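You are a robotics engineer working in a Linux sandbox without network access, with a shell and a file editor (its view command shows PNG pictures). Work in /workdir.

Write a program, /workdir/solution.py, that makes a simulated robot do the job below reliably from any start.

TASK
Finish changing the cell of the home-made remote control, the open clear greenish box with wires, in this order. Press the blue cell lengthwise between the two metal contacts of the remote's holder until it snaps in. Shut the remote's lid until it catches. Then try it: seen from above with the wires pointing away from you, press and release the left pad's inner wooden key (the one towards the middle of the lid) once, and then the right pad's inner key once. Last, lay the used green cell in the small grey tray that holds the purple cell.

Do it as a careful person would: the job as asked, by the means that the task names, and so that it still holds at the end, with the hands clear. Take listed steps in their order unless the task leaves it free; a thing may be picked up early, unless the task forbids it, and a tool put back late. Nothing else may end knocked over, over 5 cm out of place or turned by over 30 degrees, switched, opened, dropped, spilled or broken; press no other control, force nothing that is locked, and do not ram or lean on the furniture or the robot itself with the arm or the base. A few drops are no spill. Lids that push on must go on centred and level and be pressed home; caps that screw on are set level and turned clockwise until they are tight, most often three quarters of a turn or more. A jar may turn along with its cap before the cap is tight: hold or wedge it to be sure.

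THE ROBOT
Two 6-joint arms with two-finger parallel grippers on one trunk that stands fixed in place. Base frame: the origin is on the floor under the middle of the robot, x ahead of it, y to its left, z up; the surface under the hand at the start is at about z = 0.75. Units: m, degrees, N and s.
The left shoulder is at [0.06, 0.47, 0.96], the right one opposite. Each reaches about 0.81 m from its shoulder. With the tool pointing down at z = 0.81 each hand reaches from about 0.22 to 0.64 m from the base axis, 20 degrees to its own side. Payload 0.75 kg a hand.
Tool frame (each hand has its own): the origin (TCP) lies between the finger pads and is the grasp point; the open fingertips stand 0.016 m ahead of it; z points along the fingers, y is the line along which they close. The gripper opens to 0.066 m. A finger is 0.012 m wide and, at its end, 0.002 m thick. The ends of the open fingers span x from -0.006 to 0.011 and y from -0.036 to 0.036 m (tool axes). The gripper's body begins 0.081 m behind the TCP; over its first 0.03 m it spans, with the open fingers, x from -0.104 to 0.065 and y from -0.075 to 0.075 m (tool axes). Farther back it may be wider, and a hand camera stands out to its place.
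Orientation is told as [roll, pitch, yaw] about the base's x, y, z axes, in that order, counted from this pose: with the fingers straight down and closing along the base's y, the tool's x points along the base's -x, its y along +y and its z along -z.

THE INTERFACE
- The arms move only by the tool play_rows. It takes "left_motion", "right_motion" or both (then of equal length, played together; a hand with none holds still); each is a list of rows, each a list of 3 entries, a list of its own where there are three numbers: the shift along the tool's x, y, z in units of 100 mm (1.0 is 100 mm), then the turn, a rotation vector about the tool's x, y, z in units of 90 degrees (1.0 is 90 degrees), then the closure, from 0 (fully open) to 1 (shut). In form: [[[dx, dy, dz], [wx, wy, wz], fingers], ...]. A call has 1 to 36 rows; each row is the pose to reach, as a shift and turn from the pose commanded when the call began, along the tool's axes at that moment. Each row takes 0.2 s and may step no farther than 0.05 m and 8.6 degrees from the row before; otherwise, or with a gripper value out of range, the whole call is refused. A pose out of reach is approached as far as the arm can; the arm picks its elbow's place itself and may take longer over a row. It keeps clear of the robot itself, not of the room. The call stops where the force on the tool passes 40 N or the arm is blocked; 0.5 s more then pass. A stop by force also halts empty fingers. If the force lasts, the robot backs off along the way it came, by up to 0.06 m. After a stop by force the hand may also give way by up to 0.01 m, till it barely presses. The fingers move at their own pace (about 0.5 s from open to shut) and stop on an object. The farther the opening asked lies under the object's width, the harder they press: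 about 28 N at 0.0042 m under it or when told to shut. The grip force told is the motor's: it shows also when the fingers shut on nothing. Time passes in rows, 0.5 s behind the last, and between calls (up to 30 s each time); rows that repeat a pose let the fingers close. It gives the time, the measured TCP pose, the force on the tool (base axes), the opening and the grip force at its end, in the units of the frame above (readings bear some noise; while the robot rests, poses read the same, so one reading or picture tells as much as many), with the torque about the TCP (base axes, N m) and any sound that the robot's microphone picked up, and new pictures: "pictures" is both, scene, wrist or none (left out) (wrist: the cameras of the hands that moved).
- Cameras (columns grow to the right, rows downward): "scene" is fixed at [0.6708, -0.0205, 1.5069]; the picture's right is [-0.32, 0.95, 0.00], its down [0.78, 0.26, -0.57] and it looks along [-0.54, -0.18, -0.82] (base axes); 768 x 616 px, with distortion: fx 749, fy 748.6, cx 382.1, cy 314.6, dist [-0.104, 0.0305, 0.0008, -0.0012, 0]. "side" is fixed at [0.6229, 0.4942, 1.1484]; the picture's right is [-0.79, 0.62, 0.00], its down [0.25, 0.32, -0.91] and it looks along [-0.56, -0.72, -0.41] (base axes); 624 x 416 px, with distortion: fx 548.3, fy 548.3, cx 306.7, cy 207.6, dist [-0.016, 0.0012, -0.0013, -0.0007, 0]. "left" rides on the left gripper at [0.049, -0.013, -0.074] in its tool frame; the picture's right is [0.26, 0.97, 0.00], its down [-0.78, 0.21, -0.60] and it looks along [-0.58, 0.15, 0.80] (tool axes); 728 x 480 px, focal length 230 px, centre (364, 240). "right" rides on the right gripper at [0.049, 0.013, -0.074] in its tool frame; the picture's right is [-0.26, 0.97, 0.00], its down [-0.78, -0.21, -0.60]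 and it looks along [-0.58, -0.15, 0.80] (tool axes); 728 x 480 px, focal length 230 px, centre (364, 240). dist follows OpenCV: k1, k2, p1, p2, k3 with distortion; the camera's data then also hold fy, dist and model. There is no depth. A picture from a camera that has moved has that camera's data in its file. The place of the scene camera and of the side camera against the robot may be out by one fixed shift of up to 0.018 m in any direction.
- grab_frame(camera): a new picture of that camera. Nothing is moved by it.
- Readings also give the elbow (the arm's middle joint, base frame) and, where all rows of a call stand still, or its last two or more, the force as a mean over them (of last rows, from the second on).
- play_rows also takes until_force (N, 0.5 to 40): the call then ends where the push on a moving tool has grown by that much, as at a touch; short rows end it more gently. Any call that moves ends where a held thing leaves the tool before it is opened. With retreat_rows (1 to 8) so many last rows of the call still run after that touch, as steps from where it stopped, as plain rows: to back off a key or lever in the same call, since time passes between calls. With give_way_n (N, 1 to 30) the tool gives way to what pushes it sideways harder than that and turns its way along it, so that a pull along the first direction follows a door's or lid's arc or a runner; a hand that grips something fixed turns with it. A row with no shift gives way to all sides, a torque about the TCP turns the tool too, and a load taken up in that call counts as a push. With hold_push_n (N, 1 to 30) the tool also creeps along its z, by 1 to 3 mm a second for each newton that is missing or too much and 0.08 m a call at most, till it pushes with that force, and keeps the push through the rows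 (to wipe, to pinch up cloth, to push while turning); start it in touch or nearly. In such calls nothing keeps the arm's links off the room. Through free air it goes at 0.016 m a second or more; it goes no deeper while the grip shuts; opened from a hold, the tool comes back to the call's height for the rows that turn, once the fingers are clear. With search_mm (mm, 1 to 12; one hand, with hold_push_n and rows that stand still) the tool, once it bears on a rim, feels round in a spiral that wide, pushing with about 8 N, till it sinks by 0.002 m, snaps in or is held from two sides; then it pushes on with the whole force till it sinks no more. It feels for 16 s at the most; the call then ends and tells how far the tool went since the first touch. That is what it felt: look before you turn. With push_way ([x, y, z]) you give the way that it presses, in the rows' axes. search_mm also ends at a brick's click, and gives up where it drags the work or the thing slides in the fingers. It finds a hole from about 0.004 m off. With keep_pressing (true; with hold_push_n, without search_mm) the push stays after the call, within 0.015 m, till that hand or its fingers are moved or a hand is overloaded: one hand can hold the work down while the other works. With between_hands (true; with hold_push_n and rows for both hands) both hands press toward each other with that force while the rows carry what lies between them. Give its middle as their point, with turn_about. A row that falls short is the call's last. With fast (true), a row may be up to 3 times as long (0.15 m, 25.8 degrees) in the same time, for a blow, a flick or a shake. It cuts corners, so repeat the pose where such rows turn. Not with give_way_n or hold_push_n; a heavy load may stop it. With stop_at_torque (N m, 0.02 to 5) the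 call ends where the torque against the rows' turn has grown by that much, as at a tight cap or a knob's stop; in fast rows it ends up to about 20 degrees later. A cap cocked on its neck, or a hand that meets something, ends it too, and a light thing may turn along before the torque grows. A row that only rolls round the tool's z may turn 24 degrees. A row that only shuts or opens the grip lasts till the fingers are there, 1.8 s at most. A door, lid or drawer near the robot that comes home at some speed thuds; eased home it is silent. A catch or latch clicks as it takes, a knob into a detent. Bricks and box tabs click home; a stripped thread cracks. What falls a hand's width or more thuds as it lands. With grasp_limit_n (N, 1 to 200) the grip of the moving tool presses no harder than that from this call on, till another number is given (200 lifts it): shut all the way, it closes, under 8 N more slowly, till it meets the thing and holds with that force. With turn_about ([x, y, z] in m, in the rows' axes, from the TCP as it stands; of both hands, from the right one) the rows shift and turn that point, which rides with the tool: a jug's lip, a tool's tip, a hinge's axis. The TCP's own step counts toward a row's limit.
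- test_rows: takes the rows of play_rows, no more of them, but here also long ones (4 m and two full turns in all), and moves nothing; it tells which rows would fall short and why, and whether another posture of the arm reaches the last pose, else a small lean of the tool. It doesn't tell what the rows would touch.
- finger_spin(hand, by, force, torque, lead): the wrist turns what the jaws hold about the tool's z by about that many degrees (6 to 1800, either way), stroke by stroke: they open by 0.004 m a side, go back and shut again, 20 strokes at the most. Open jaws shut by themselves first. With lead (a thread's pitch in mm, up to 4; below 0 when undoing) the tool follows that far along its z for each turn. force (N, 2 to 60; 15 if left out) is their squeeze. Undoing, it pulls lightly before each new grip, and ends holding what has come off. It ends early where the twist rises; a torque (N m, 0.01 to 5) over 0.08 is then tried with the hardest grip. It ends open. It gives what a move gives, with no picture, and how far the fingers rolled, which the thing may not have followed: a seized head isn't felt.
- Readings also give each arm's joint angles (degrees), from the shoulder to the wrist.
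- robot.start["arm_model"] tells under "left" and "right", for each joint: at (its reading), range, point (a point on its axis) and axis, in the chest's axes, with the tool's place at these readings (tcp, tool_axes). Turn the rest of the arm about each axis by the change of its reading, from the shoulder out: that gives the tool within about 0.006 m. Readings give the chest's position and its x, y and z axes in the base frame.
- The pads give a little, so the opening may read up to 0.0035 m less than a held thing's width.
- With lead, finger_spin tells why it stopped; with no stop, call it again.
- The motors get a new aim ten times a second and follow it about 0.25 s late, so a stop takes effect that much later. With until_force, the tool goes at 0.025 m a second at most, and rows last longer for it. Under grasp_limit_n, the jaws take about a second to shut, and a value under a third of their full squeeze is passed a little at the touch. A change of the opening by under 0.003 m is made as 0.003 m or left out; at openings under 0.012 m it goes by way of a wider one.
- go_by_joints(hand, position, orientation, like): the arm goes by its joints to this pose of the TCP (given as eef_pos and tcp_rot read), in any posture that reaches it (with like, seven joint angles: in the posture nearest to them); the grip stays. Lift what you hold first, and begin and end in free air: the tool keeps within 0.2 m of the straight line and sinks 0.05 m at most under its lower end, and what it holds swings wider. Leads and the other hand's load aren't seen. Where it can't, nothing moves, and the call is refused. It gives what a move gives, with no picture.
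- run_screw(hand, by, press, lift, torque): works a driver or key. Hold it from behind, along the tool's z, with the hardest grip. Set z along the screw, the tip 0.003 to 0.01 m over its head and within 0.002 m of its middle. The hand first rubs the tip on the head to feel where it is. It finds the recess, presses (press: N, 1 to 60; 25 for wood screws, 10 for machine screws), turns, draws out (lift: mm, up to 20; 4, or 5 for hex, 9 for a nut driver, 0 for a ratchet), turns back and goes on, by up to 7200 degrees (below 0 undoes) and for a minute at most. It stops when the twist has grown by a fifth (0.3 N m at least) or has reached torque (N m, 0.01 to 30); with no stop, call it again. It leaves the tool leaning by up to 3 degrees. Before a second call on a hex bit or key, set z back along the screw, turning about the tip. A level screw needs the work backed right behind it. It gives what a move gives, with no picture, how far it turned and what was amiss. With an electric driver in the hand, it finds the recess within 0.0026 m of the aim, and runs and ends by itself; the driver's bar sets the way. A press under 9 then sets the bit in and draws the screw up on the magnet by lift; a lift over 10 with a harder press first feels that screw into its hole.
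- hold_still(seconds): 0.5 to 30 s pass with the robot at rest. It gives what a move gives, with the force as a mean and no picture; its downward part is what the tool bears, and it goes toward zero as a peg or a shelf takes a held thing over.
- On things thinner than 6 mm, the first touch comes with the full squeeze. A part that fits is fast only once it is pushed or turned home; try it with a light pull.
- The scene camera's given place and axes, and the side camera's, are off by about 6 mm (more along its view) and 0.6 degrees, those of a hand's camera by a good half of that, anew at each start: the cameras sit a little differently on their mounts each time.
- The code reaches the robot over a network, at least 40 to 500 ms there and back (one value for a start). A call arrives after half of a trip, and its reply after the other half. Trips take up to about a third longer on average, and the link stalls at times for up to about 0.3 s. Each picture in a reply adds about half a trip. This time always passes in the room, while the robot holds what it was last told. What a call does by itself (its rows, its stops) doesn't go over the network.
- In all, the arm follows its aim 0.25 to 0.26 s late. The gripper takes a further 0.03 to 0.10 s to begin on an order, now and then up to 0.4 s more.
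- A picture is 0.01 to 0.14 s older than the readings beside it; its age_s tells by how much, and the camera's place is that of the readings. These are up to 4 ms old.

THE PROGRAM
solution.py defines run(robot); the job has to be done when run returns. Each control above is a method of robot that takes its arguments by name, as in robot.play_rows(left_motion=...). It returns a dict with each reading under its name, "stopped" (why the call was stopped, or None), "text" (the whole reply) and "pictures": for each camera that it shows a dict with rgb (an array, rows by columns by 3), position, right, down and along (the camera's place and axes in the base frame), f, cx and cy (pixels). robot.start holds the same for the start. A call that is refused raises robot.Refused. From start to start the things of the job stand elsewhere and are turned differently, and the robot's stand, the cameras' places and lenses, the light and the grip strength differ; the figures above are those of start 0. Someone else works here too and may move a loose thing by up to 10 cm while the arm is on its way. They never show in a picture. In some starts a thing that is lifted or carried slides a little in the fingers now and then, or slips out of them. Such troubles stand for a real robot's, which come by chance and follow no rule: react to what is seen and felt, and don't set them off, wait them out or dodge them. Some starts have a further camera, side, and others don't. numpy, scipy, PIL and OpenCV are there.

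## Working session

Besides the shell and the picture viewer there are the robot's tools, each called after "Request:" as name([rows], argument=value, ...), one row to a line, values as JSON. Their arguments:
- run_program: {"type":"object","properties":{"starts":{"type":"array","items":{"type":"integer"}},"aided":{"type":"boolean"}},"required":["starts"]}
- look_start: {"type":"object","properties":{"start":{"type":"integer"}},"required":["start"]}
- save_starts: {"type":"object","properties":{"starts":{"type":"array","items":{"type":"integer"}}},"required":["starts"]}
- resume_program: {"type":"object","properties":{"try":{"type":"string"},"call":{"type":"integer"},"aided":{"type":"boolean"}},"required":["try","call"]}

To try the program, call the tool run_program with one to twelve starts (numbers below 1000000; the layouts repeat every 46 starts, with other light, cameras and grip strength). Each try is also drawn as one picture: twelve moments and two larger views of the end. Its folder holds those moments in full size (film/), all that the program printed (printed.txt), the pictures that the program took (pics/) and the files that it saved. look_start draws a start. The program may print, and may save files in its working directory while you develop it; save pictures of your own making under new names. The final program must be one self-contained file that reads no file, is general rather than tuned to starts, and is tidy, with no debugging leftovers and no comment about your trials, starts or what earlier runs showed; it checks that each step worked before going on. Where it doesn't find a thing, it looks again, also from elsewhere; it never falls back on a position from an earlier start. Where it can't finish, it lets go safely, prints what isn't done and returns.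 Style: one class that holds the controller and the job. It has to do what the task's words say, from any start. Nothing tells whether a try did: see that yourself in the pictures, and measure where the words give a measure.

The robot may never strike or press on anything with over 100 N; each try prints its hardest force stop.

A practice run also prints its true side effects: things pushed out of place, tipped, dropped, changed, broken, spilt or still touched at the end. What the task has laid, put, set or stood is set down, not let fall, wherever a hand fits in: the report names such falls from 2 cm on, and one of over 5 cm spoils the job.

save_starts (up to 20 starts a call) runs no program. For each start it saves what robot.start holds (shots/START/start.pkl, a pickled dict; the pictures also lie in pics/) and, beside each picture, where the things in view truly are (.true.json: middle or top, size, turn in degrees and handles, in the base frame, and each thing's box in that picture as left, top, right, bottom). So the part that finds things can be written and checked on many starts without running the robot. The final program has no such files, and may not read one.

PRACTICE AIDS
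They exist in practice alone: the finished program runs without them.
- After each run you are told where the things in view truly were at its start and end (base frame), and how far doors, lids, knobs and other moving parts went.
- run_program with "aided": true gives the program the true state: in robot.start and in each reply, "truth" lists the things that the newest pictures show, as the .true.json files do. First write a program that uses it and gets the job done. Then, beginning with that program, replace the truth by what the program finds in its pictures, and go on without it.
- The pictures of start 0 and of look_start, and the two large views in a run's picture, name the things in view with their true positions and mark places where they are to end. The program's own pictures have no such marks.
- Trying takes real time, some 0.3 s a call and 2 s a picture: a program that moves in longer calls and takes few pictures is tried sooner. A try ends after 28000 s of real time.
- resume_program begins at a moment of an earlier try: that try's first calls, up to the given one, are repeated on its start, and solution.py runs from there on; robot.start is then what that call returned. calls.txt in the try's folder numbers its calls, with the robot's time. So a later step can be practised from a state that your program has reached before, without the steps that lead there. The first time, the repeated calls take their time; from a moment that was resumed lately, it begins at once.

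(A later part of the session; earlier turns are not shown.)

```bash
cd /workdir && cat src/60_job*
```

```text
# ---------------------------------------------------------------- the controller and the job

NAMES = {'remote': 'the remote', 'tray': 'the tray', 'blue': 'the blue cell', 'green': 'the green cell'}
OUTLOOKS = ((0.36, 0.13, 0), (0.5, 0.14, 0), (0.42, 0.2, 150), (0.34, 0.03, -80))
TRIES = 12


class CellChange:
    """Changes the remote's cell. A step that meets a setback raises RuntimeError and is begun anew."""

    def __init__(self, robot):
        self.robot = robot
        self.arms = []
        start = robot.start
        for name in HANDS:
            model = start['arm_model'][name]
            shoulder, elbow, wrist, tcp = (np.array(model['point'] + [model['tcp']]) + start['chest position'])[[1, 3, 5, 7]]
            mount = inv(view_of(start['pictures'][name]).pose) @ tool_pose(start[name + '_eef_pos'], start[name + '_tcp_rot'])
            self.arms.append(SimpleNamespace(
                name=name, side=np.sign(shoulder[1]), shoulder=shoulder, upper=norm(elbow - shoulder), fore=norm(wrist - elbow),
                hand=norm(tcp - wrist), told_mount=mount, mount=mount, lag=LAG.copy(), caution=0.0, closure=0.0, parked=False,
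                held=None))
        self.outlooks = [(camera, None) for camera in ('scene', 'side') if camera in start['pictures']]
        self.outlooks += [(arm, tool_pose((x, y * arm.side, 0.97), (0, 0, yaw * arm.side)))
                          for x, y, yaw in OUTLOOKS for arm in self.arms]
        self.next_outlook = {name: cycle(self.outlooks) for name in NAMES}
        self.places, self.rests, self.missing = {}, {}, set(NAMES)
        self.lid, self.loaded, self.highest_release = LID_OPEN, False, 0.0202
        self.heard, self.heard_before = '', {}
        self.read(start)

    # ------------------------------------------------------------ moving

    def read(self, reply):
        for arm in self.arms:
            arm.at = tool_pose(reply[arm.name + '_eef_pos'], reply[arm.name + '_tcp_rot'])
            arm.opening, arm.joints = reply[arm.name + '_opening'], list(reply[arm.name + '_joint angles'])
        self.heard += reply.get('heard') or ''
        return reply

    def take_over(self, arm):
        """Makes the commanded pose, from which rows are counted, a known one."""
        for _ in range(4):
            arm.aim = arm.at
            angles = Rotation.from_matrix(arm.at[:3, :3] @ DOWN).as_euler('xyz', degrees=True)
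            reply = self.robot.go_by_joints(hand=arm.name, position=arm.at[:3, 3].tolist(), orientation=angles.tolist(),
                                            like=arm.joints)
            if not self.read(reply)['stopped']:
                return

    def play(self, arm, aims, gap=None, fast=False):
        """Commands these poses one after the other, with the fingers gap apart; gives why that was stopped, if it was.

        Near full stretch the joints' friction alone can read as the limit force; an arm stopped there is stretched less later.
        """
        if gap is not None:
            arm.closure = float(np.clip(1 - gap / OPEN_GAP, 0, 1))
        aims, arm.parked = list(aims), False
        while aims:
            rows, last, back = [], arm.aim, inv(arm.aim)
            while aims and len(rows) < 36 and norm(rotvec(back @ last)) < 2.8:
                step = inv(last) @ aims[0]
                parts = np.ceil(max(norm(step[:3, 3]) / 0.045, norm(rotvec(step)) / 0.14) / (3 if fast else 1))
                last = aims.pop(0) if parts <= 1 else last @ rigid(step[:3, 3] / parts, rotvec(step) / parts)
                row = back @ last
                rows.append([(row[:3, 3] * 10).tolist(), (rotvec(row) * 2 / np.pi).tolist(), arm.closure])
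            arm.aim = last
            reply = self.read(self.robot.play_rows(**{arm.name + '_motion': rows}, pictures='none', fast=fast))
            if reply['stopped'] or any('out of reach' in key for key in reply):
                self.take_over(arm)
            if 'force' in (reply['stopped'] or '') and stretch(arm, arm.at) > PRESS_STRETCH:
                arm.caution = min(arm.caution + 0.005, 0.015)
            if reply['stopped'] and (arm.held or 'left the tool' not in reply['stopped']):
                return reply['stopped']
        return None

    def move(self, arm, *goals, pace=0.03, gap=None):
        self.follow(arm, way_through(arm, arm.at, goals, pace), gap)

    def follow(self, arm, poses, gap=None, second_try=False):
        """Takes the tool through the poses and learns from where it lands how far its joints lag.

        A move that is stopped by force near full stretch is taken up once more.
        """
        aims, travel = aims_for(arm, poses)
        stopped = self.play(arm, [pose_of(arm, q) for q in aims + aims[-1:]], gap)
        if stopped and 'force' in stopped and stretch(arm, arm.at) > 0.9 and not second_try:
            reached = np.argmin([norm(joints_of(arm, pose) - joints_of(arm, arm.at)) for pose in poses])
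            return self.follow(arm, way_between(arm, arm.at, poses[reached], 0.005) + poses[reached + 1:], gap, True)
        if stopped:
            raise RuntimeError(f'the {arm.name} arm was stopped ({stopped})')
        ways = (travel < 0).astype(int), np.arange(6)
        miss = joints_of(arm, arm.at) - joints_of(arm, arm.aim) - arm.lag[ways]
        arm.lag[ways] += 0.5 * np.clip(miss - miss[2] * INWARD, -0.01, 0.01) * (np.abs(travel) > 0.01)
        arm.lag = np.clip(arm.lag, LAG - 0.01, LAG + 0.01 + 0.025 * SHOULDER)

    def set_gap(self, arm, gap):
        self.play(arm, [arm.aim] * 3, gap)

    def rise(self, arm, height):
        """Draws the hand back along its fingers till their tips are this high over the table."""
        missing = TABLE + height - carry(arm.at, TIP)[2]
        if missing > 0.006:
            goal = arm.at @ rigid((0, 0, missing / arm.at[2, 2]))
            self.move(arm, leaned(arm, goal, max(EASY_STRETCH, stretch(arm, arm.at) - 0.4 * missing)), pace=0.012)

    def park(self, arm):
        if not arm.parked:
            self.rise(arm, HOVER)
            self.move(arm, tool_pose((0.3, 0.42 * arm.side, 1.0), (0, 0, 0)), pace=0.04, gap=OPEN_GAP)
            arm.parked = True

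    def travel(self, arm, goal, gap=None):
        """Goes to a pose clear of the remote's lid, with the other arm out of the way; a held cell is watched on the way."""
        for other in self.arms:
            if other is not arm:
                self.park(other)
        self.rise(arm, CARRY_HEIGHT if arm.held else min(HOVER, carry(goal, TIP)[2] - TABLE))
        goals = route(arm, goal, max(gap or 0, arm.opening), self.obstacles(), self.lid_middle())
        if not arm.held:
            return self.move(arm, *goals, gap=gap)
        poses = way_through(arm, arm.at, goals, 0.018)
        for first in range(0, len(poses), 6):
            if first:
                self.look(arm)
            self.move(arm, *poses[first:first + 6], pace=0.02)

    def lid_middle(self):
        return carry(self.places.get('remote', np.eye(4)), lid_point(self.lid, 0.04, 0))

    def obstacles(self):
        if 'remote' not in self.places:
            return PLATFORM
        return np.vstack([PLATFORM, carry(self.places['remote'], np.vstack([BOX_POINTS, carry(lid_pose(self.lid), LID_POINTS)]))])

    def approach(self, arm, name, goal, lifts, tolerance, gap=None):
        """Closes in on a thing by stages and looks again at each; goal(lift) is the tool's pose by its latest place.

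        The tolerance is along the tool's axes.
        """
        stage = 0
        for _ in range(len(lifts) + 7):
            span = stretch(arm, goal(0))
            if abs(joints_of(arm, goal(0))[5]) > MOST_ROLL:
                raise RuntimeError(f'the wrist cannot turn far enough for {NAMES[name]}')
            if stage == 0:
                span -= len(lifts) * STRETCH_STEP
                self.travel(arm, leaned(arm, goal(lifts[0]), span, span), gap)
            else:
                self.follow(arm, fine_way(arm, arm.at, goal(lifts[stage]), span, 0.008))
            self.track(arm, name)
            miss = carry(inv(arm.at) @ goal(lifts[stage]), TIP) - TIP
            if norm(miss) > 0.01 + lifts[stage] / 4:
                stage = 0
            elif stage + 1 < len(lifts):
                stage += 1
            elif all(np.abs(miss) < tolerance):
                return
            else:
                tolerance = 1.4 * tolerance
        raise RuntimeError(f'the hand did not settle at {NAMES[name]}')

    def push(self, arm, contact, force, shove=0):
        """Goes on to the pose contact, presses the remote with a force and comes back in one call; gives what was heard.

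        A shove along the holder is added once the force bears.
        """
        down = fine_way(arm, arm.at, contact, stretch(arm, arm.at), 0.004)
        bottom = joints_of(arm, down[-1])
        back = joint_way(arm, bottom, joints_of(arm, arm.at) - 0.02 * SHOULDER, 0.008)
        aims, turn = aims_for(arm, down + back)[0], len(aims_for(arm, down)[0])
        shares = ((0, 0.25), (0, 0.5), (0, 0.75), (0.3, 1), (0.6, 1), (1, 1), (1, 1), (1, 1), (0.3, 0.5))
        loads = [self.places['remote'][:3, :3] @ (along * shove, 0, -onto * force) for along, onto in shares]
        aims[turn:turn] = [aims[turn - 1] + give_of(arm, bottom, load) for load in loads]
        earlier = len(self.heard)
        if self.play(arm, [pose_of(arm, q) for q in aims + aims[-1:]]):
            self.move(arm, back[-1], pace=0.008)
        return self.heard[earlier:]

    def rock(self, arm, poses, force):
        """Braces a finger in the first pose, goes through the others under a force and lifts the hand off at once."""
        down = joint_way(arm, joints_of(arm, arm.at), joints_of(arm, poses[0]), 0.004)
        aims, landed = aims_for(arm, down + poses[1:])[0], len(aims_for(arm, down)[0])
        give = give_of(arm, joints_of(arm, poses[-1]), -force * self.places['remote'][:3, 2])
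        aims[landed:] = [aims[landed - 1] + share * give for share in (0.5, 1, 1, 1)] + [q + give for q in aims[landed:]]
        self.play(arm, [pose_of(arm, q) for q in aims + aims[-1:]])
        slack = np.where(SHOULDER, joints_of(arm, arm.at) - arm.lag[1], joints_of(arm, arm.aim))
        self.play(arm, [pose_of(arm, slack - lift * SHOULDER) for lift in (0.045, 0.075, 0.1, 0.1)], fast=True)

    # ------------------------------------------------------------ looking

    def grab(self, camera):
        return view_of(self.robot.grab_frame(camera=camera)['pictures'][camera])

    def look(self, arm):
        """A picture of the hand's camera; it also tells how a held cell lies in the fingers now."""
        view = arm.view = self.grab(arm.name)
        arm.at = view.tool = view.pose @ arm.told_mount
        view.pose = view.tool @ inv(arm.mount)
        mask_fingers(view, arm.mount, arm.opening)
        if arm.held:
            self.check_grip(arm, view)
            mask_out(view, cell_outline(view, arm.mount @ arm.held.cell)[0])
        return view

    def calibrate(self, arm):
        """Finds how the camera sits on the hand by looking at the fingers against a wall."""
        gaps = (OPEN_GAP, 0.03)
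        for pitch, yaw in ((-55, 0), (-65, 35), (-45, -25)):
            self.move(arm, tool_pose((0.45, 0.3 * arm.side, 1.05), (0, pitch, yaw * arm.side)), pace=0.04)
            views = []
            for gap in gaps:
                self.set_gap(arm, gap)
                views.append(self.grab(arm.name))
            mount, share = fit_mount(views, gaps, arm.told_mount)
            if share > 0.75:
                arm.mount = mount
                return

    def find(self, view, name):
        """Seeks a thing in a picture, first where it was; notes its place and tells whether it was found."""
        known = None if name in self.missing else self.places[name]
        place = self.find_cell(view, name, known) if name in HUES else self.find_model(view, name, known, self.lid)[0]
        if place is not None:
            self.places[name] = place
            self.missing.discard(name)
        return place is not None

    def find_cell(self, view, colour, known):
        if known is None:
            return next(iter(cells_in(view, colour)), None)
        level = level_cell(known[:3, 3], known[:3, 0] * (1, 1, 0))
        place, share, visible = fit_cell([view], colour, level, (0.004, 0.004, 0.007, 0.06, 0.1))
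        if share < 0.75 or visible < 0.3:
            others = [other for other in cells_in(view, colour) if norm(other[:3, 3] - known[:3, 3]) < 0.15]
            if others:
                place = others[0]
            elif share < 0.3 or visible < 0.3 or not has_colour(view, place, colour):
                return None
        return level_cell(place[:3, 3], place[:3, 0] * np.sign(place[:3, 0] @ known[:3, 0]))

    def find_model(self, view, name, known, lid):
        """The pose of the tray, or of the remote with its lid open so far, and how well that suits the picture."""
        def unmoved(place):
            return known is not None and norm(place[:3, 3] - known[:3, 3]) < 0.006

        def rated(place, score):
            if name == 'tray':
                score += 0.17 if has_colour(view, place @ rigid(PURPLE_AT), 'purple') else 0.08 if unmoved(place) else -0.17
                score -= max(0, norm(place[:2, 2]) - 0.1)
            return place, score * (abs(place[2, 3] - TABLE) < 0.06 and place[2, 2] > 0.7)

        models = TRAYS if name == 'tray' else [remote_model(lid)]
        if name == 'remote' and lid > LID_AJAR:
            view = without_cell(view, 'blue')
        slides = () if known is None else TRAY_SLIDES if name == 'tray' else (0,)
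        near = [rated(place, score - 0.04 * bool(slide)) for model in models for slide in slides for place, score in [
            align(view, model, known @ rigid((slide, 0, 0)), [0.006] * 3 + [0.03] * 3, (0.003, 0.0015, 0.0007))]]
        found = [(place, score + 0.1) for place, score in near]
        if not any(score > 0.55 for _, score in near):
            if near and name == 'tray':
                known = frame(known[:3, 3], (0, 0, 1), known[:3, 0])
            guesses = [rigid(shift) @ known for shift in lattice([-16, 0, 16], [-16, 0, 16], [0]) if near]
            found += [search(view, model, guesses, rated) for model in models]
        place, score = max(found, key=lambda one: one[1] * (not near or norm(one[0][:3, 3] - known[:3, 3]) < 0.14))
        return (place if score > 0.48 or (score > 0.42 and unmoved(place)) else None), score

    def track(self, arm, name):
        if not self.find(self.look(arm), name):
            self.missing.add(name)
            raise RuntimeError(f'{NAMES[name]} is not where it was')
        return self.places[name]

    def survey(self, name):
        """Seeks a thing from one outlook after another, going on where the last search for it left off."""
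        for camera, pose in islice(self.next_outlook[name], len(self.outlooks)):
            if pose is None:
                for arm in self.arms:
< truncated lines 279-526 >
...arm, near, pace=0.008)
        self.play(arm, [pose_of(arm, q) for q in aims_for(arm, way_between(arm, arm.at, down, 0.003) + [down])[0]])
        self.let_go(arm, PICK_GAP)

    def fetch(self, colour, name):
        """Takes up a cell with a grip that suits its berth too; where none does, it is laid down in between. Gives the arm."""
        berths = [self.places[name] @ place for place in BERTHS[name].places]
        here = self.awkwardness([self.places[colour]], self.pick_gap(colour))
        there = self.awkwardness(berths, BERTHS[name].gap)
        if (here + there).min() > here.min() + there.min() + 2.5:
            first, second = self.arms[here.min(1).argmin()], self.arms[there.min(1).argmin()]
            spot = self.free_spot(first, second)
            swing = np.subtract(*(np.arctan2(*(point - second.shoulder)[1::-1]) for point in (spot, berths[0][:3, 3])))
            axis = carry(rigid(turn=(0, 0, swing)), berths[0][:3, 0] * (1, 1, 0))
            spot = level_cell((*spot[:2], self.places[colour][2, 3]), axis)
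            self.set_down(self.pick(colour, here + self.awkwardness([spot], PICK_GAP)), spot)
            here = self.awkwardness([self.places[colour]], PICK_GAP)
        return self.pick(colour, here + there)

    def cell_in(self, arm, colour, name):
        """The cell's pose in the frame of the remote or the tray, both taken from the hand's last picture."""
        if not self.find(arm.view, colour):
            self.missing.add(colour)
            self.loaded &= colour != 'blue'
            raise RuntimeError(f'{NAMES[colour]} is not in {NAMES[name]}')
        return inv(self.places[name]) @ self.places[colour]

    # ------------------------------------------------------------ making room

    def clear_leads(self, name):
        """Looks at the remote or the tray and takes off the leads that lie in the way; gives the arm that looked."""
        for aside in (*CLEARINGS[name].asides, None):
            arm = self.inspect(name)
            crossings = leads_over(arm.view, self.places[name], CLEARINGS[name].ridges)
            if len(crossings) < 2 or aside is None:
                return arm
            self.pull_lead(name, crossings, aside)

    def pull_lead(self, name, crossings, aside):
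        """Pinches a lead between its crossings and leaves it at a place beside the thing, on the side where it lay."""
        clearing = CLEARINGS[name]
        middle = (crossings.min(0) + crossings.max(0)) / 2
        way = unit(middle - clearing.source)
        across = np.cross((0, 0, 1), way)
        spread = max(np.ptp(crossings @ across), clearing.least_spread)
        widest = min(spread + 0.022, clearing.gap)
        grip = (middle - clearing.inward * spread * way) * (1, 1, 0) + (0, 0, clearing.height)
        aside = aside * (np.sign(middle[0]), 1, 1)
        arm, side = self.handiest(name, [grip, aside], across)

        def goal(lift, gap=widest):
            pose = leaned(arm, self.places[name] @ tip_at(grip + (0, 0, lift), side))
            low = fingertips(inv(self.places[name]) @ pose, gap)[:, 2].min()
            return rigid((clearing.height + lift - low) * self.places[name][:3, 2]) @ pose

        for higher in mm(0, 1.5):
            self.approach(arm, name, goal, mm(60, 30, 12, 0) + higher, mm(4, 4, 1), widest)
            for gap in np.linspace(widest, 0.008, 4)[1:]:
                self.follow(arm, fine_way(arm, arm.at, goal(higher, gap), stretch(arm, arm.at), 0.004), gap)
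            self.set_gap(arm, 0)
            shift, pinch = (self.places[name][:3, :3] @ (aside - grip)) * (1, 1, 0), arm.at
            free = name == 'tray' or self.comes_free(arm)
            if free:
                self.move(arm, *(leaned(arm, rigid(share * shift + (0, 0, lift)) @ pinch)
                                 for share, lift in ((0, 0.02), (0.3, 0.035), (0.8, 0.035), (1, 0.008))), pace=0.006)
            self.set_gap(arm, 0.02)
            self.rise(arm, HOVER)
            if free:
                return

    def uncover_cell(self):
        """Looks at the blue cell, and draws the remote forward while its lid is in the way; gives the arm that looked."""
        for left in range(2, -1, -1):
            arm, cell = self.inspect('blue'), self.places['blue']
            under = self.pick_gap('blue') == PICK_GAP and norm((cell[:3, 3] - self.lid_middle())[:2]) < 0.07
            if not (left and under and self.awkwardness([cell], PICK_GAP).min() > 3):
                return arm
            arm, side = self.handiest('remote', [SEAT])

            def goal(lift, ahead=0.0):
                return leaned(arm, self.places['remote'] @ tip_at(SEAT + (0, ahead, lift - 0.003), side))

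            self.approach(arm, 'remote', goal, (0.06, 0.03, 0.012, 0), mm(5, 3, 2), 0)
            self.move(arm, goal(0, 0.035), goal(0, 0.03), pace=0.004)
            self.rise(arm, HOVER)
            self.inspect('remote')

    # ------------------------------------------------------------ the steps of the job

    def load_cell(self):
        arm = self.clear_leads('remote')
        if not self.loaded and 'snap' not in self.heard:
            self.find_plus_end(self.uncover_cell())
            arm = self.fetch('blue', 'remote')
            self.insert(arm)
        for force in (12, 17, 22, 22, 25, None):
            if 'snap' in self.heard:
                return
            cell = self.measure_cell(arm)
            if not on_holder(cell) or not force or (force > 22 and is_seated(cell)):
                break
            arm = self.press_cell(cell, force)
        if not is_seated(cell):
            self.loaded = False
            raise RuntimeError('the blue cell did not snap in' if on_holder(cell) else 'the blue cell lies askew on the holder')

    def measure_cell(self, arm):
        """The blue cell's pose in the remote, from two pictures taken side by side."""
        views, side = [], (np.sign(self.places['remote'][:3, 0] @ arm.at[:3, 0]), 0, 0)
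        for aside in mm(4, 54):
            pose = self.places['remote'] @ frame(SEAT + (0, aside, 0), (0, 0, -1), side) @ rigid(-IN_SIGHT)
            self.travel(arm, reachable(arm, pose, about=IN_SIGHT), 0 if views else 0.025)
            place = self.track(arm, 'remote')
            views.append(SimpleNamespace(**{**vars(arm.view), 'pose': inv(place) @ arm.view.pose}))
            if len(views) == 1:
                cell = self.cell_in(arm, 'blue', 'remote')
        sight = cell[:3, 3] - views[0].pose[:3, 3]
        cell[:3, 3] += sight * (SEAT[2] + 0.004 - cell[2, 3]) / sight[2]
        return fit_cell(views, 'blue', cell, (0.003, 0.003, 0.006, 0.2, 0.05))[0]

    def press_cell(self, cell, force):
        """Presses the cell down with the fingers a little apart, towards its raised end; gives the arm.

        An end that lies on top of a contact is shoved off it.
        """
        slope = cell[2, 0] * np.sign(cell[0, 0])
        seat = rigid(SEAT + (np.clip(0.2 * slope, -0.014, 0.014), 0, 0))
        grips = [rigid((0, 0, GRIP_DEPTH + 0.006)) @ grip for grip in GRIPS if abs(carry(grip, TIP)[0]) < 0.005]
        costs = self.awkwardness([self.places['remote'] @ seat], PRESS_GAP, grips)
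        costs += [[0.5 * arm.parked + 0.1 * norm(rotvec(inv(arm.at) @ self.places['remote'] @ grip)) for grip in grips]
                  for arm in self.arms]
        index, choice = np.unravel_index(costs.argmin(), costs.shape)
        arm, grip = self.arms[index], grips[choice]
        roll = easiest_roll(arm, self.places['remote'] @ seat, grip, PRESS_GAP, self.obstacles())[1]

        def goal(lift):
            return leaned(arm, self.places['remote'] @ rigid((0, 0, lift)) @ holding(seat, grip, roll), PRESS_STRETCH)

        self.approach(arm, 'remote', goal, (0.035, 0.022, 0.013), mm(4, 1.5, 4), PRESS_GAP)
        self.push(arm, goal(0), force, -np.sign(slope) * (force + 6) * (abs(slope) > 0.13))
        return arm

    def shut_lid(self):
        if self.lid == LID_OPEN:
            self.clear_leads('remote')
        else:
            self.gauge_lid()
        arm, side = self.handiest('remote', [lid_point(LID_OPEN, 0.06, 0.01), CATCH])
        if self.lid == LID_OPEN:
            self.raise_lid(arm, side)
        if self.lid > 0.1:
            self.swing_lid(arm, side)
        for force in (10, 16, 22):
            heard = self.press_lid(arm, side, force)
            self.lid = 0.0
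            if 'click' in heard:
                self.rise(arm, 0.06)
                self.track(arm, 'remote')
                return
        raise RuntimeError('the lid did not catch')

    def gauge_lid(self):
        """Looks from above how far a lid that was moved stands open."""
        place, (arm, side) = self.places['remote'], self.handiest('remote', [(0, 0, 0)])
        self.travel(arm, reachable(arm, tip_at((*place[:2, 3], TABLE + HOVER), place[:3, :3] @ side)), OPEN_GAP)
        view = self.look(arm)
        self.lid = max(LID_STAGES, key=lambda lid: self.find_model(view, 'remote', place, lid)[1])
        self.inspect('remote')

    def raise_lid(self, arm, side):
        """Stands the lid up between both fingers, since a push from behind would only slide the light remote along."""
        end = self.places['remote'] @ lid_pose(np.radians(80)) @ tip_at(HINGE + mm(2, 36, 3), side, (0, -1, 0))
        hand = inv(self.places['remote']) @ leaned(arm, end, PRESS_STRETCH)
        forward = hand[:3, 1] * np.sign(hand[1, 1])

        def straddle(angle, lift=0.0):
            inner, outer = lid_point(angle, 0.036, 0.002), lid_point(angle, LID_DEPTH, LID_THICKNESS)
            gap = (inner - outer) @ forward
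            point = inner - gap / 2 * forward - lift * hand[:3, 2] + 0.008 * hand[0, 2] * np.array([1, 0, 0])
            return leaned(arm, self.places['remote'] @ tip_at(point, hand[:3, 0], hand[:3, 2])), max(gap, LID_THICKNESS) + 0.004

        self.approach(arm, 'remote', lambda lift: straddle(LID_OPEN, lift)[0], (0.065, 0.035, 0), mm(4, 5, 5), 0.052)
        for angle in np.linspace(LID_OPEN, np.arctan2(-hand[2, 2], -hand[1, 2]), 6):
            pose, gap = straddle(angle)
            self.move(arm, pose, pace=0.004, gap=gap)
        self.lid = LID_STAGES[-1]
        self.set_gap(arm, 0.035)
        self.rise(arm, HOVER)

    def swing_lid(self, arm, side):
        """Pushes the lid along its arc with the shut fingers."""
        def behind(angle, lift=0.0):
            point = lid_point(np.radians(angle), 0.06, 0.01) + (0, 0, lift)
            return leaned(arm, self.places['remote'] @ tip_at(point, side), PRESS_STRETCH)

        start = self.track(arm, 'remote')
        self.move(arm, behind(135, 0.055), gap=0)
        self.move(arm, behind(135), pace=0.012)
        for first, last in ((125, 75), (68, 45), (38, 14)):
            self.move(arm, *(behind(angle) for angle in np.linspace(first, last, 5)), pace=0.006)
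            self.lid = np.radians(last)
            if norm(self.track(arm, 'remote')[:3, 3] - start[:3, 3]) > 0.02:
                self.lid = LID_OPEN
                raise RuntimeError('the remote slid along instead of shutting')
        self.lid = np.radians(5)

    def press_lid(self, arm, side, force):
        """Presses the lid over its catch with the shut fingers; gives what was heard."""
        def goal(lift):
            pose = leaned(arm, self.places['remote'] @ tip_at(CATCH + (0, 0, lift), side), PRESS_STRETCH)
            return rigid(carry(pose, TIP) - lowest_tip(pose, 0)) @ pose

        self.approach(arm, 'remote', goal, (0.04, 0.022, 0.011), mm(2.5, 2.5, 5), 0)
        return self.push(arm, goal(0), force)

    def try_key(self, pad):
        """Presses a pad's inner key, never again once it has clicked.

        The arm's tremor would switch the key twice, so one finger is braced on the lid and the other rocked onto the key.
        """
        earlier = self.heard_before.setdefault(pad, len(self.heard))
        if 'click' in self.heard[earlier:]:
            return
        if 'remote' in self.missing:
            self.inspect('remote')
        arm, planned = self.handiest('remote', list(INNER_KEYS.values()))[0], self.places['remote']
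        gap, poses = easiest_rocking(arm, planned, INNER_KEYS[pad])

        def goal(lift):
            if norm(self.places['remote'][:3, 3] - planned[:3, 3]) > 0.02:
                raise RuntimeError('the remote has moved')
            return self.places['remote'] @ rigid((0, 0, lift)) @ poses[0]

        self.approach(arm, 'remote', goal, (0.03, 0.009), mm(2.5, 2.5, 3), gap)
        if 'click' not in self.heard[earlier:]:
            self.rock(arm, [self.places['remote'] @ pose for pose in poses], 10)
        if 'click' not in self.heard[earlier:]:
            raise RuntimeError('the key did not click')
        if self.heard[earlier:].count('click') > 2:
            print(f"The {pad} pad's key has switched more than once.")

    def store_cell(self):
        self.clear_leads('tray')
        self.inspect('green')
        arm = self.fetch('green', 'tray')
        self.lower(arm, 'tray')
        self.let_go(arm, LOOSE_GAP)
        self.set_gap(arm, OPEN_GAP)
        self.track(arm, 'tray')
        if any(np.abs(self.cell_in(arm, 'green', 'tray')[:3, 3]) > mm(18, 30, 19)):
            raise RuntimeError('the green cell does not lie in the tray')

    def prepare(self):
        for arm in self.arms:
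            self.take_over(arm)
            self.calibrate(arm)
            self.park(arm)

    def recover(self):
        """Lays down what is still held and lifts the hands."""
        for arm in self.arms:
            if arm.held and arm.opening > 0.009:
                self.set_down(arm, self.rests[arm.held.colour])
            arm.held = None
            self.rise(arm, HOVER)

    def attempt(self, step):
        """Tries a step several times; gives the last setback if it never worked."""
        for again in range(TRIES):
            try:
                if again:
                    self.recover()
                return step()
            except (RuntimeError, ValueError, LookupError, cv2.error, self.robot.Refused) as error:
                setback = str(error)
                print(f'Setback: {setback}.')
        return setback

    def run(self):
        steps = [('get the arms ready', self.prepare),
                 ('press the blue cell into the holder', self.load_cell),
                 ('shut the lid', self.shut_lid),
                 ("press the left pad's inner key", lambda: self.try_key('left')),
                 ("press the right pad's inner key", lambda: self.try_key('right')),
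                 ('lay the green cell in the tray', self.store_cell)]
        while steps and self.attempt(steps[0][1]) is None:
            steps.pop(0)
        self.attempt(self.recover)
        for arm in self.arms:
            self.attempt(lambda: self.park(arm))
        print('Not done: ' + '; '.join(name for name, _ in steps) + '.' if steps else 'The job is done.')


def run(robot):
    CellChange(robot).run()
```

```bash
cd /workdir && sed -n 276,530p src/60_job.py
```

```text
        for camera, pose in islice(self.next_outlook[name], len(self.outlooks)):
            if pose is None:
                for arm in self.arms:
                    self.park(arm)
            else:
                self.travel(camera, reachable(camera, pose), OPEN_GAP)
            if self.find(self.grab(camera) if pose is None else self.look(camera), name):
                return
        raise RuntimeError(f'{NAMES[name]} was not found')

    def handiest(self, name, points, across=(1, 0, 0)):
        """The arm that works most easily at these points of a thing, and the side for its camera: across or opposite."""
        def poses(side):
            return [self.places[name] @ tip_at(point, side) for point in points]

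        def twist(side):
            rolls = [abs(joints_of(arm, leaned(arm, pose))[5]) for pose in poses(side)]
            return max(rolls) + 0.15 * norm(rotvec(inv(arm.at) @ poses(side)[0]))

        arm = min(self.arms, key=lambda arm: 0.1 * arm.parked + max(
            stretch(arm, pose) + overreach(arm, pose) for pose in poses(across)))
        return arm, min(np.outer((1, -1), across), key=twist)

    def hover(self, arm, name, across):
        """Looks at a thing from above, with the camera on the side across."""
        point = (*(self.places[name][:2, 3] + 0.015 * across[:2]), TABLE + HOVER)
        self.travel(arm, reachable(arm, tip_at(point, across)), OPEN_GAP)
        return self.track(arm, name)

    def inspect(self, name):
        """Finds a thing if its place is not known, and takes a close look at it, past the lid; gives the arm that looked."""
        if name in self.missing:
            self.survey(name)
        for _ in range(3):
            arm, side = self.handiest(name, [(0, 0, 0)])
            before = self.places[name]
            across = before[:3, :3] @ side
            if name == 'blue':
                away = (before[:3, 3] - self.lid_middle()) * (1, 1, 0)
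                across = unit(away) if norm(away) < 0.11 else across
            if norm(self.hover(arm, name, across)[:2, 3] - before[:2, 3]) < 0.022:
                break
        self.next_outlook[name] = cycle(self.outlooks)
        return arm

    def find_plus_end(self, arm):
        """Lets the blue cell's x axis point to its plus end; looks from more sides while that is in doubt."""
        across, lead = arm.at[:3, 0], groove_lead(arm.view, self.places['blue'])
        for turn in (0.9, -0.9, 2.0, -2.0):
            if abs(lead) < 0.1:
                place = self.hover(arm, 'blue', carry(rigid(turn=(0, 0, turn)), across))
                lead += groove_lead(arm.view, place)
        self.places['blue'] = self.places['blue'] @ rigid(turn=(0, 0, np.pi * (lead < 0)))

    # ------------------------------------------------------------ handling a cell

    def check_grip(self, arm, view):
        """Makes sure that the cell is still held well, and measures how it lies between the fingers."""
        held = arm.held
        if not 0.009 < arm.opening < 0.0145:
            self.give_up_cell(arm)
            raise RuntimeError(f'{NAMES[held.colour]} has left the fingers')
        cell, share, _ = fit_cell([view], held.colour, view.tool @ held.taken, (0.003, 0.0007, 0.0015, 0.06, 0.01))
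        if share < 0.7:
            cell, share, _ = fit_cell([view], held.colour, view.tool @ held.cell, (0.008, 0.0007, 0.004, 0.2, 0.01),
                                      (16, 12, 8, 5, 3, 2))
            held.taken = inv(view.tool) @ cell if share > 0.7 else held.taken
        if share > 0.5:
            held.cell = inv(view.tool) @ cell
        slide = inv(held.first) @ held.cell
        if held.firm and (share < 0.35 or abs(slide[2, 0]) > 0.2 or slide[2, 3] < -0.004):
            held.firm = False
            raise RuntimeError(f'{NAMES[held.colour]} has slid in the fingers')

    def give_up_cell(self, arm):
        place = arm.at @ arm.held.cell
        self.places[arm.held.colour], arm.held = level_cell(place[:3, 3], place[:3, 0]), None

    def awkwardness(self, places, gap, grips=GRIPS):
        """For each arm and each grip, how awkward it is on a cell at the best of these places."""
        obstacles = self.obstacles()
        return np.array([[min(easiest_roll(arm, place, grip, gap, obstacles)[0] for place in places) for grip in grips]
                         for arm in self.arms])

    def pick_gap(self, colour):
        """How far the fingers open for a cell: less where it lies in the remote."""
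        inside = colour == 'blue' and all(np.abs((inv(self.places['remote']) @ self.places[colour])[:2, 3]) < mm(50, 38))
        return BERTHS['remote'].gap if inside else PICK_GAP

    def pick(self, colour, costs):
        """Takes a cell with the arm and the grip that cost least; gives the arm.

        For a cell that lies in the remote the hand steers by the remote, which shows better.
        """
        index, choice = np.unravel_index(costs.argmin(), costs.shape)
        arm, grip, planned, gap = self.arms[index], GRIPS[choice], self.places[colour], self.pick_gap(colour)
        roll = easiest_roll(arm, planned, grip, gap, self.obstacles())[1]
        guide, within = colour, np.eye(4)
        if gap < PICK_GAP:
            guide, within, grip = 'remote', self.measure_cell(self.inspect('remote')), rigid(mm(0, 0, 0.9)) @ grip

        def goal(lift):
            place = self.places[guide] @ within
            if norm(place[:3, 3] - planned[:3, 3]) > 0.045 or place[:3, 0] @ planned[:3, 0] < 0.9:
                raise RuntimeError(f'{NAMES[colour]} has moved')
            return leaned(arm, holding(place, rigid((0, 0, lift)) @ grip, roll))

        self.approach(arm, guide, goal, (0.1, 0.05, 0.02, 0), mm(6, 3, 1.8) if guide == colour else mm(4, 1.5, 1.5), gap)
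        cell = inv(arm.view.tool) @ self.places[guide] @ within
        cell = level_cell(cell[:3, 3] * (1, 0, 1), cell[:3, 0] * (1, 0, 1), (0, 0, -1))
        self.set_gap(arm, 0)
        arm.held = SimpleNamespace(colour=colour, cell=cell, taken=cell, first=cell, firm=True)
        if guide == colour:
            self.rests[colour] = self.draw_from_under_lid(arm) @ self.places[colour]
        elif not self.comes_free(arm):
            self.leave_in_remote(arm)
            raise RuntimeError('the cell sticks in the holder')
        self.rise(arm, CARRY_HEIGHT)
        self.look(arm)
        return arm

    def draw_from_under_lid(self, arm):
        """Carries the held cell low over the table till the open lid no longer hangs over it; gives that shift."""
        remote = self.places['remote']
        x, y, _ = carry(inv(remote) @ arm.at @ arm.held.cell, lattice(range(-24, 25, 8), [0], [0])).T
        depths = y[(abs(x) < 0.062) & (y < HINGE[1]) & (self.lid == LID_OPEN)] + LID_SHADOW
        shift = rigid(-depths.max(initial=0) * remote[:3, 1])
        if depths.max(initial=0) > 0.003:
            self.move(arm, rigid((0, 0, 0.006)) @ shift @ arm.at, pace=0.008)
        return shift

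    def comes_free(self, arm):
        """Lifts the hand a little out of the remote; if that comes along, it is set down again. Tells whether it stayed."""
        start, place = arm.at, self.places['remote']
        self.move(arm, leaned(arm, start @ rigid((0, 0, -0.013)), stretch(arm, start)), pace=0.004)
        self.places['remote'] = rigid((0, 0, 0.005)) @ place
        if self.find(self.look(arm), 'remote') and carry(inv(place) @ self.places['remote'], SEAT)[2] < SEAT[2] + 0.005:
            return True
        self.places['remote'] = place
        self.move(arm, start, pace=0.004)
        return False

    def leave_in_remote(self, arm):
        """Lets go of the cell. Fingers that clasp the holder open wider; those that jam in it shut and try a little higher."""
        self.give_up_cell(arm)
        self.loaded = True
        for left in range(5, -1, -1):
            gap = max(LOOSE_GAP, arm.opening + LEAST_CHANGE)
            self.set_gap(arm, gap)
            if arm.opening > gap + 0.001:
                self.set_gap(arm, arm.opening + LEAST_CHANGE)
            if self.comes_free(arm) or not left:
                break
            self.set_gap(arm, 0)
            self.move(arm, leaned(arm, arm.at @ rigid((0, 0, -0.003)), stretch(arm, arm.at)), pace=0.004)
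        self.rise(arm, 0.05)

    def let_go(self, arm, gap):
        self.give_up_cell(arm)
        self.set_gap(arm, gap)
        self.move(arm, leaned(arm, arm.at @ rigid((0, 0, -0.008)), stretch(arm, arm.at)), pace=0.004)
        self.rise(arm, 0.05)

    def lower(self, arm, name, shift=np.eye(4)):
        """Brings the held cell to its berth in the remote or the tray, shifted so in its own frame."""
        berth, obstacles, grip = BERTHS[name], self.obstacles(), inv(arm.held.cell)
        (cost, roll), target = min(((easiest_roll(arm, self.places[name] @ place, grip, berth.gap, obstacles), place @ shift)
                                    for place in berth.places), key=lambda one: one[0])
        spare = max(0, berth.floor - fingertips(holding(target, grip, roll), arm.opening)[:, 2].min())

        def goal(lift):
            aside = rigid(np.multiply(berth.lead, lift > 0.02) + np.array([0, 0, spare]))
            pose = self.places[name] @ aside @ holding(target, rigid((0, 0, lift)) @ inv(arm.held.cell), roll)
            if lift < 0.02 and strain(arm, pose) > cost + 25:
                raise RuntimeError(f'{NAMES[name]} has moved out of reach for this grip')
            return leaned(arm, pose, about=arm.held.cell[:3, 3])

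        self.approach(arm, name, goal, berth.lifts, berth.tolerance)

    def insert(self, arm):
        """Feels for a contact with the dipped end of the held cell, then levels the cell and leaves it between the contacts.

        The end nearer to the shoulder is dipped, so that levelling takes the arm outward.
        """
        higher = 0.0005
        for leeway in mm(1.9, 2.3, 2.7, 3.1, 3.6, 4.5):
            way = np.sign(carry(inv(self.places['remote']), arm.shoulder)[0])
            self.lower(arm, 'remote', rigid((-way * 0.005, 0, higher), (0, way * DIP, 0)))
            grip = arm.held.cell
            cell = met = self.feel_for_contact(arm, grip, way)
            past = way * (met[0, 3] - SEAT[0]) - 0.0012
            if abs(past) > leeway:
                higher -= 0.0013 * np.sign(past)
                continue
            for again in range(3):
                guided = cell[2, 3] - over_rails(inv(self.places['remote']) @ arm.at, arm.opening) < GUIDED_HEIGHT
                slide = way * 0.0025 if guided else met[0, 3] - way * 0.0005 - cell[0, 3]
                cell = self.shift_cell(arm, grip, slide, LAID_HEIGHT, cell[2, 0] + way * 0.015)
                room = over_rails(inv(self.places['remote']) @ arm.at, arm.opening)
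                spare, beyond = min(cell[2, 3] - LAID_HEIGHT, room), way * (cell[0, 3] - met[0, 3])
                laid = spare < 0.0018 or (again and cell[2, 3] < met[2, 3] - 0.0015)
                aside = abs(cell[1, 3] - SEAT[1])
                if abs(cell[2, 0]) < 0.06 and room > -0.001 and laid and aside < 0.003 and -0.0025 < beyond < 0.0008:
                    break
            if spare < 0.0045 and aside < 0.0035 and -0.0027 < beyond < leeway / 2:
                if cell[2, 3] < self.highest_release:
                    return self.leave_in_remote(arm)
                self.highest_release += 0.0008
                raise RuntimeError('the blue cell sits too high in the fingers to be let go')
        raise RuntimeError('the blue cell did not go between the contacts')

    def feel_for_contact(self, arm, grip, way):
        """Swings the held cell along the holder by steps till the remote stops it or goes along; gives its pose there."""
        cell = first = inv(self.places['remote']) @ arm.at @ grip
        step = gained = 0.0035
        while gained > 0.4 * step and way * (cell[0, 3] - SEAT[0]) < 0.006:
            before, cell = cell, self.shift_cell(arm, grip, way * step, first[2, 3], -way * step / arm.hand)
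            gained = way * (cell[0, 3] - before[0, 3])
        return cell

    def shift_cell(self, arm, grip, slide, height, turn):
        """Slides the held cell along the holder, lowers it to a height and turns it; gives its new pose in the remote."""
        hand = inv(self.places['remote']) @ arm.at
        middle = carry(hand, grip[:3, 3])
        goal = rigid((slide, 0.6 * (SEAT[1] - middle[1]), 0)) @ turned(hand, (0, turn, 0), middle)
        drop = min(middle[2] - height, over_rails(goal, arm.opening))
        goal = self.places['remote'] @ rigid((0, 0, -drop)) @ goal
        span = np.clip(stretch(arm, goal), stretch(arm, arm.at), FULL_STRETCH)
        self.follow(arm, fine_way(arm, arm.at, goal, span, 0.0015, np.inf))
        return inv(self.track(arm, 'remote')) @ arm.at @ grip

    def free_spot(self, first, second):
        """A bare place on the table that both arms reach well; the first one looks for it."""
        outlook = tool_pose((0.31, 0.07 * first.side + 0.05 * second.side, 1.0), (0, 0, 0))
        self.travel(first, reachable(first, outlook), OPEN_GAP)
        points, seen, taken = bare_table(self.look(first))
        room = cKDTree(np.vstack([points[taken | ~seen], self.obstacles()])[:, :2]).query(points[:, :2])[0]
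        far = np.max([norm(points[:, :2] - arm.shoulder[:2], axis=1) for arm in (first, second)], axis=0)
        cost = (np.maximum(0, 0.055 - room) / 0.01) ** 2 + (np.maximum(0, far - 0.54) / 0.03) ** 2
        cost += (np.maximum(0, 0.3 - points[:, 0]) / 0.02) ** 2 + norm(points - outlook[:3, 3], axis=1)
        return points[cost.argmin()]

    def set_down(self, arm, place):
        """Lays the held cell on the table."""
        grip = inv(arm.held.cell if arm.held.firm else arm.held.first)
        roll = easiest_roll(arm, place, grip, PICK_GAP, self.obstacles())[1]
        above, near, down = (reachable(arm, rigid((0, 0, lift)) @ holding(place, grip, roll), MOST_STRETCH)
                             for lift in (CARRY_HEIGHT, 0.012, -0.003))
        self.travel(arm, above)
        self.look(arm)
        self.move(arm, near, pace=0.008)
        self.play(arm, [pose_of(arm, q) for q in aims_for(arm, way_between(arm, arm.at, down, 0.003) + [down])[0]])
        self.let_go(arm, PICK_GAP)

    def fetch(self, colour, name):
```

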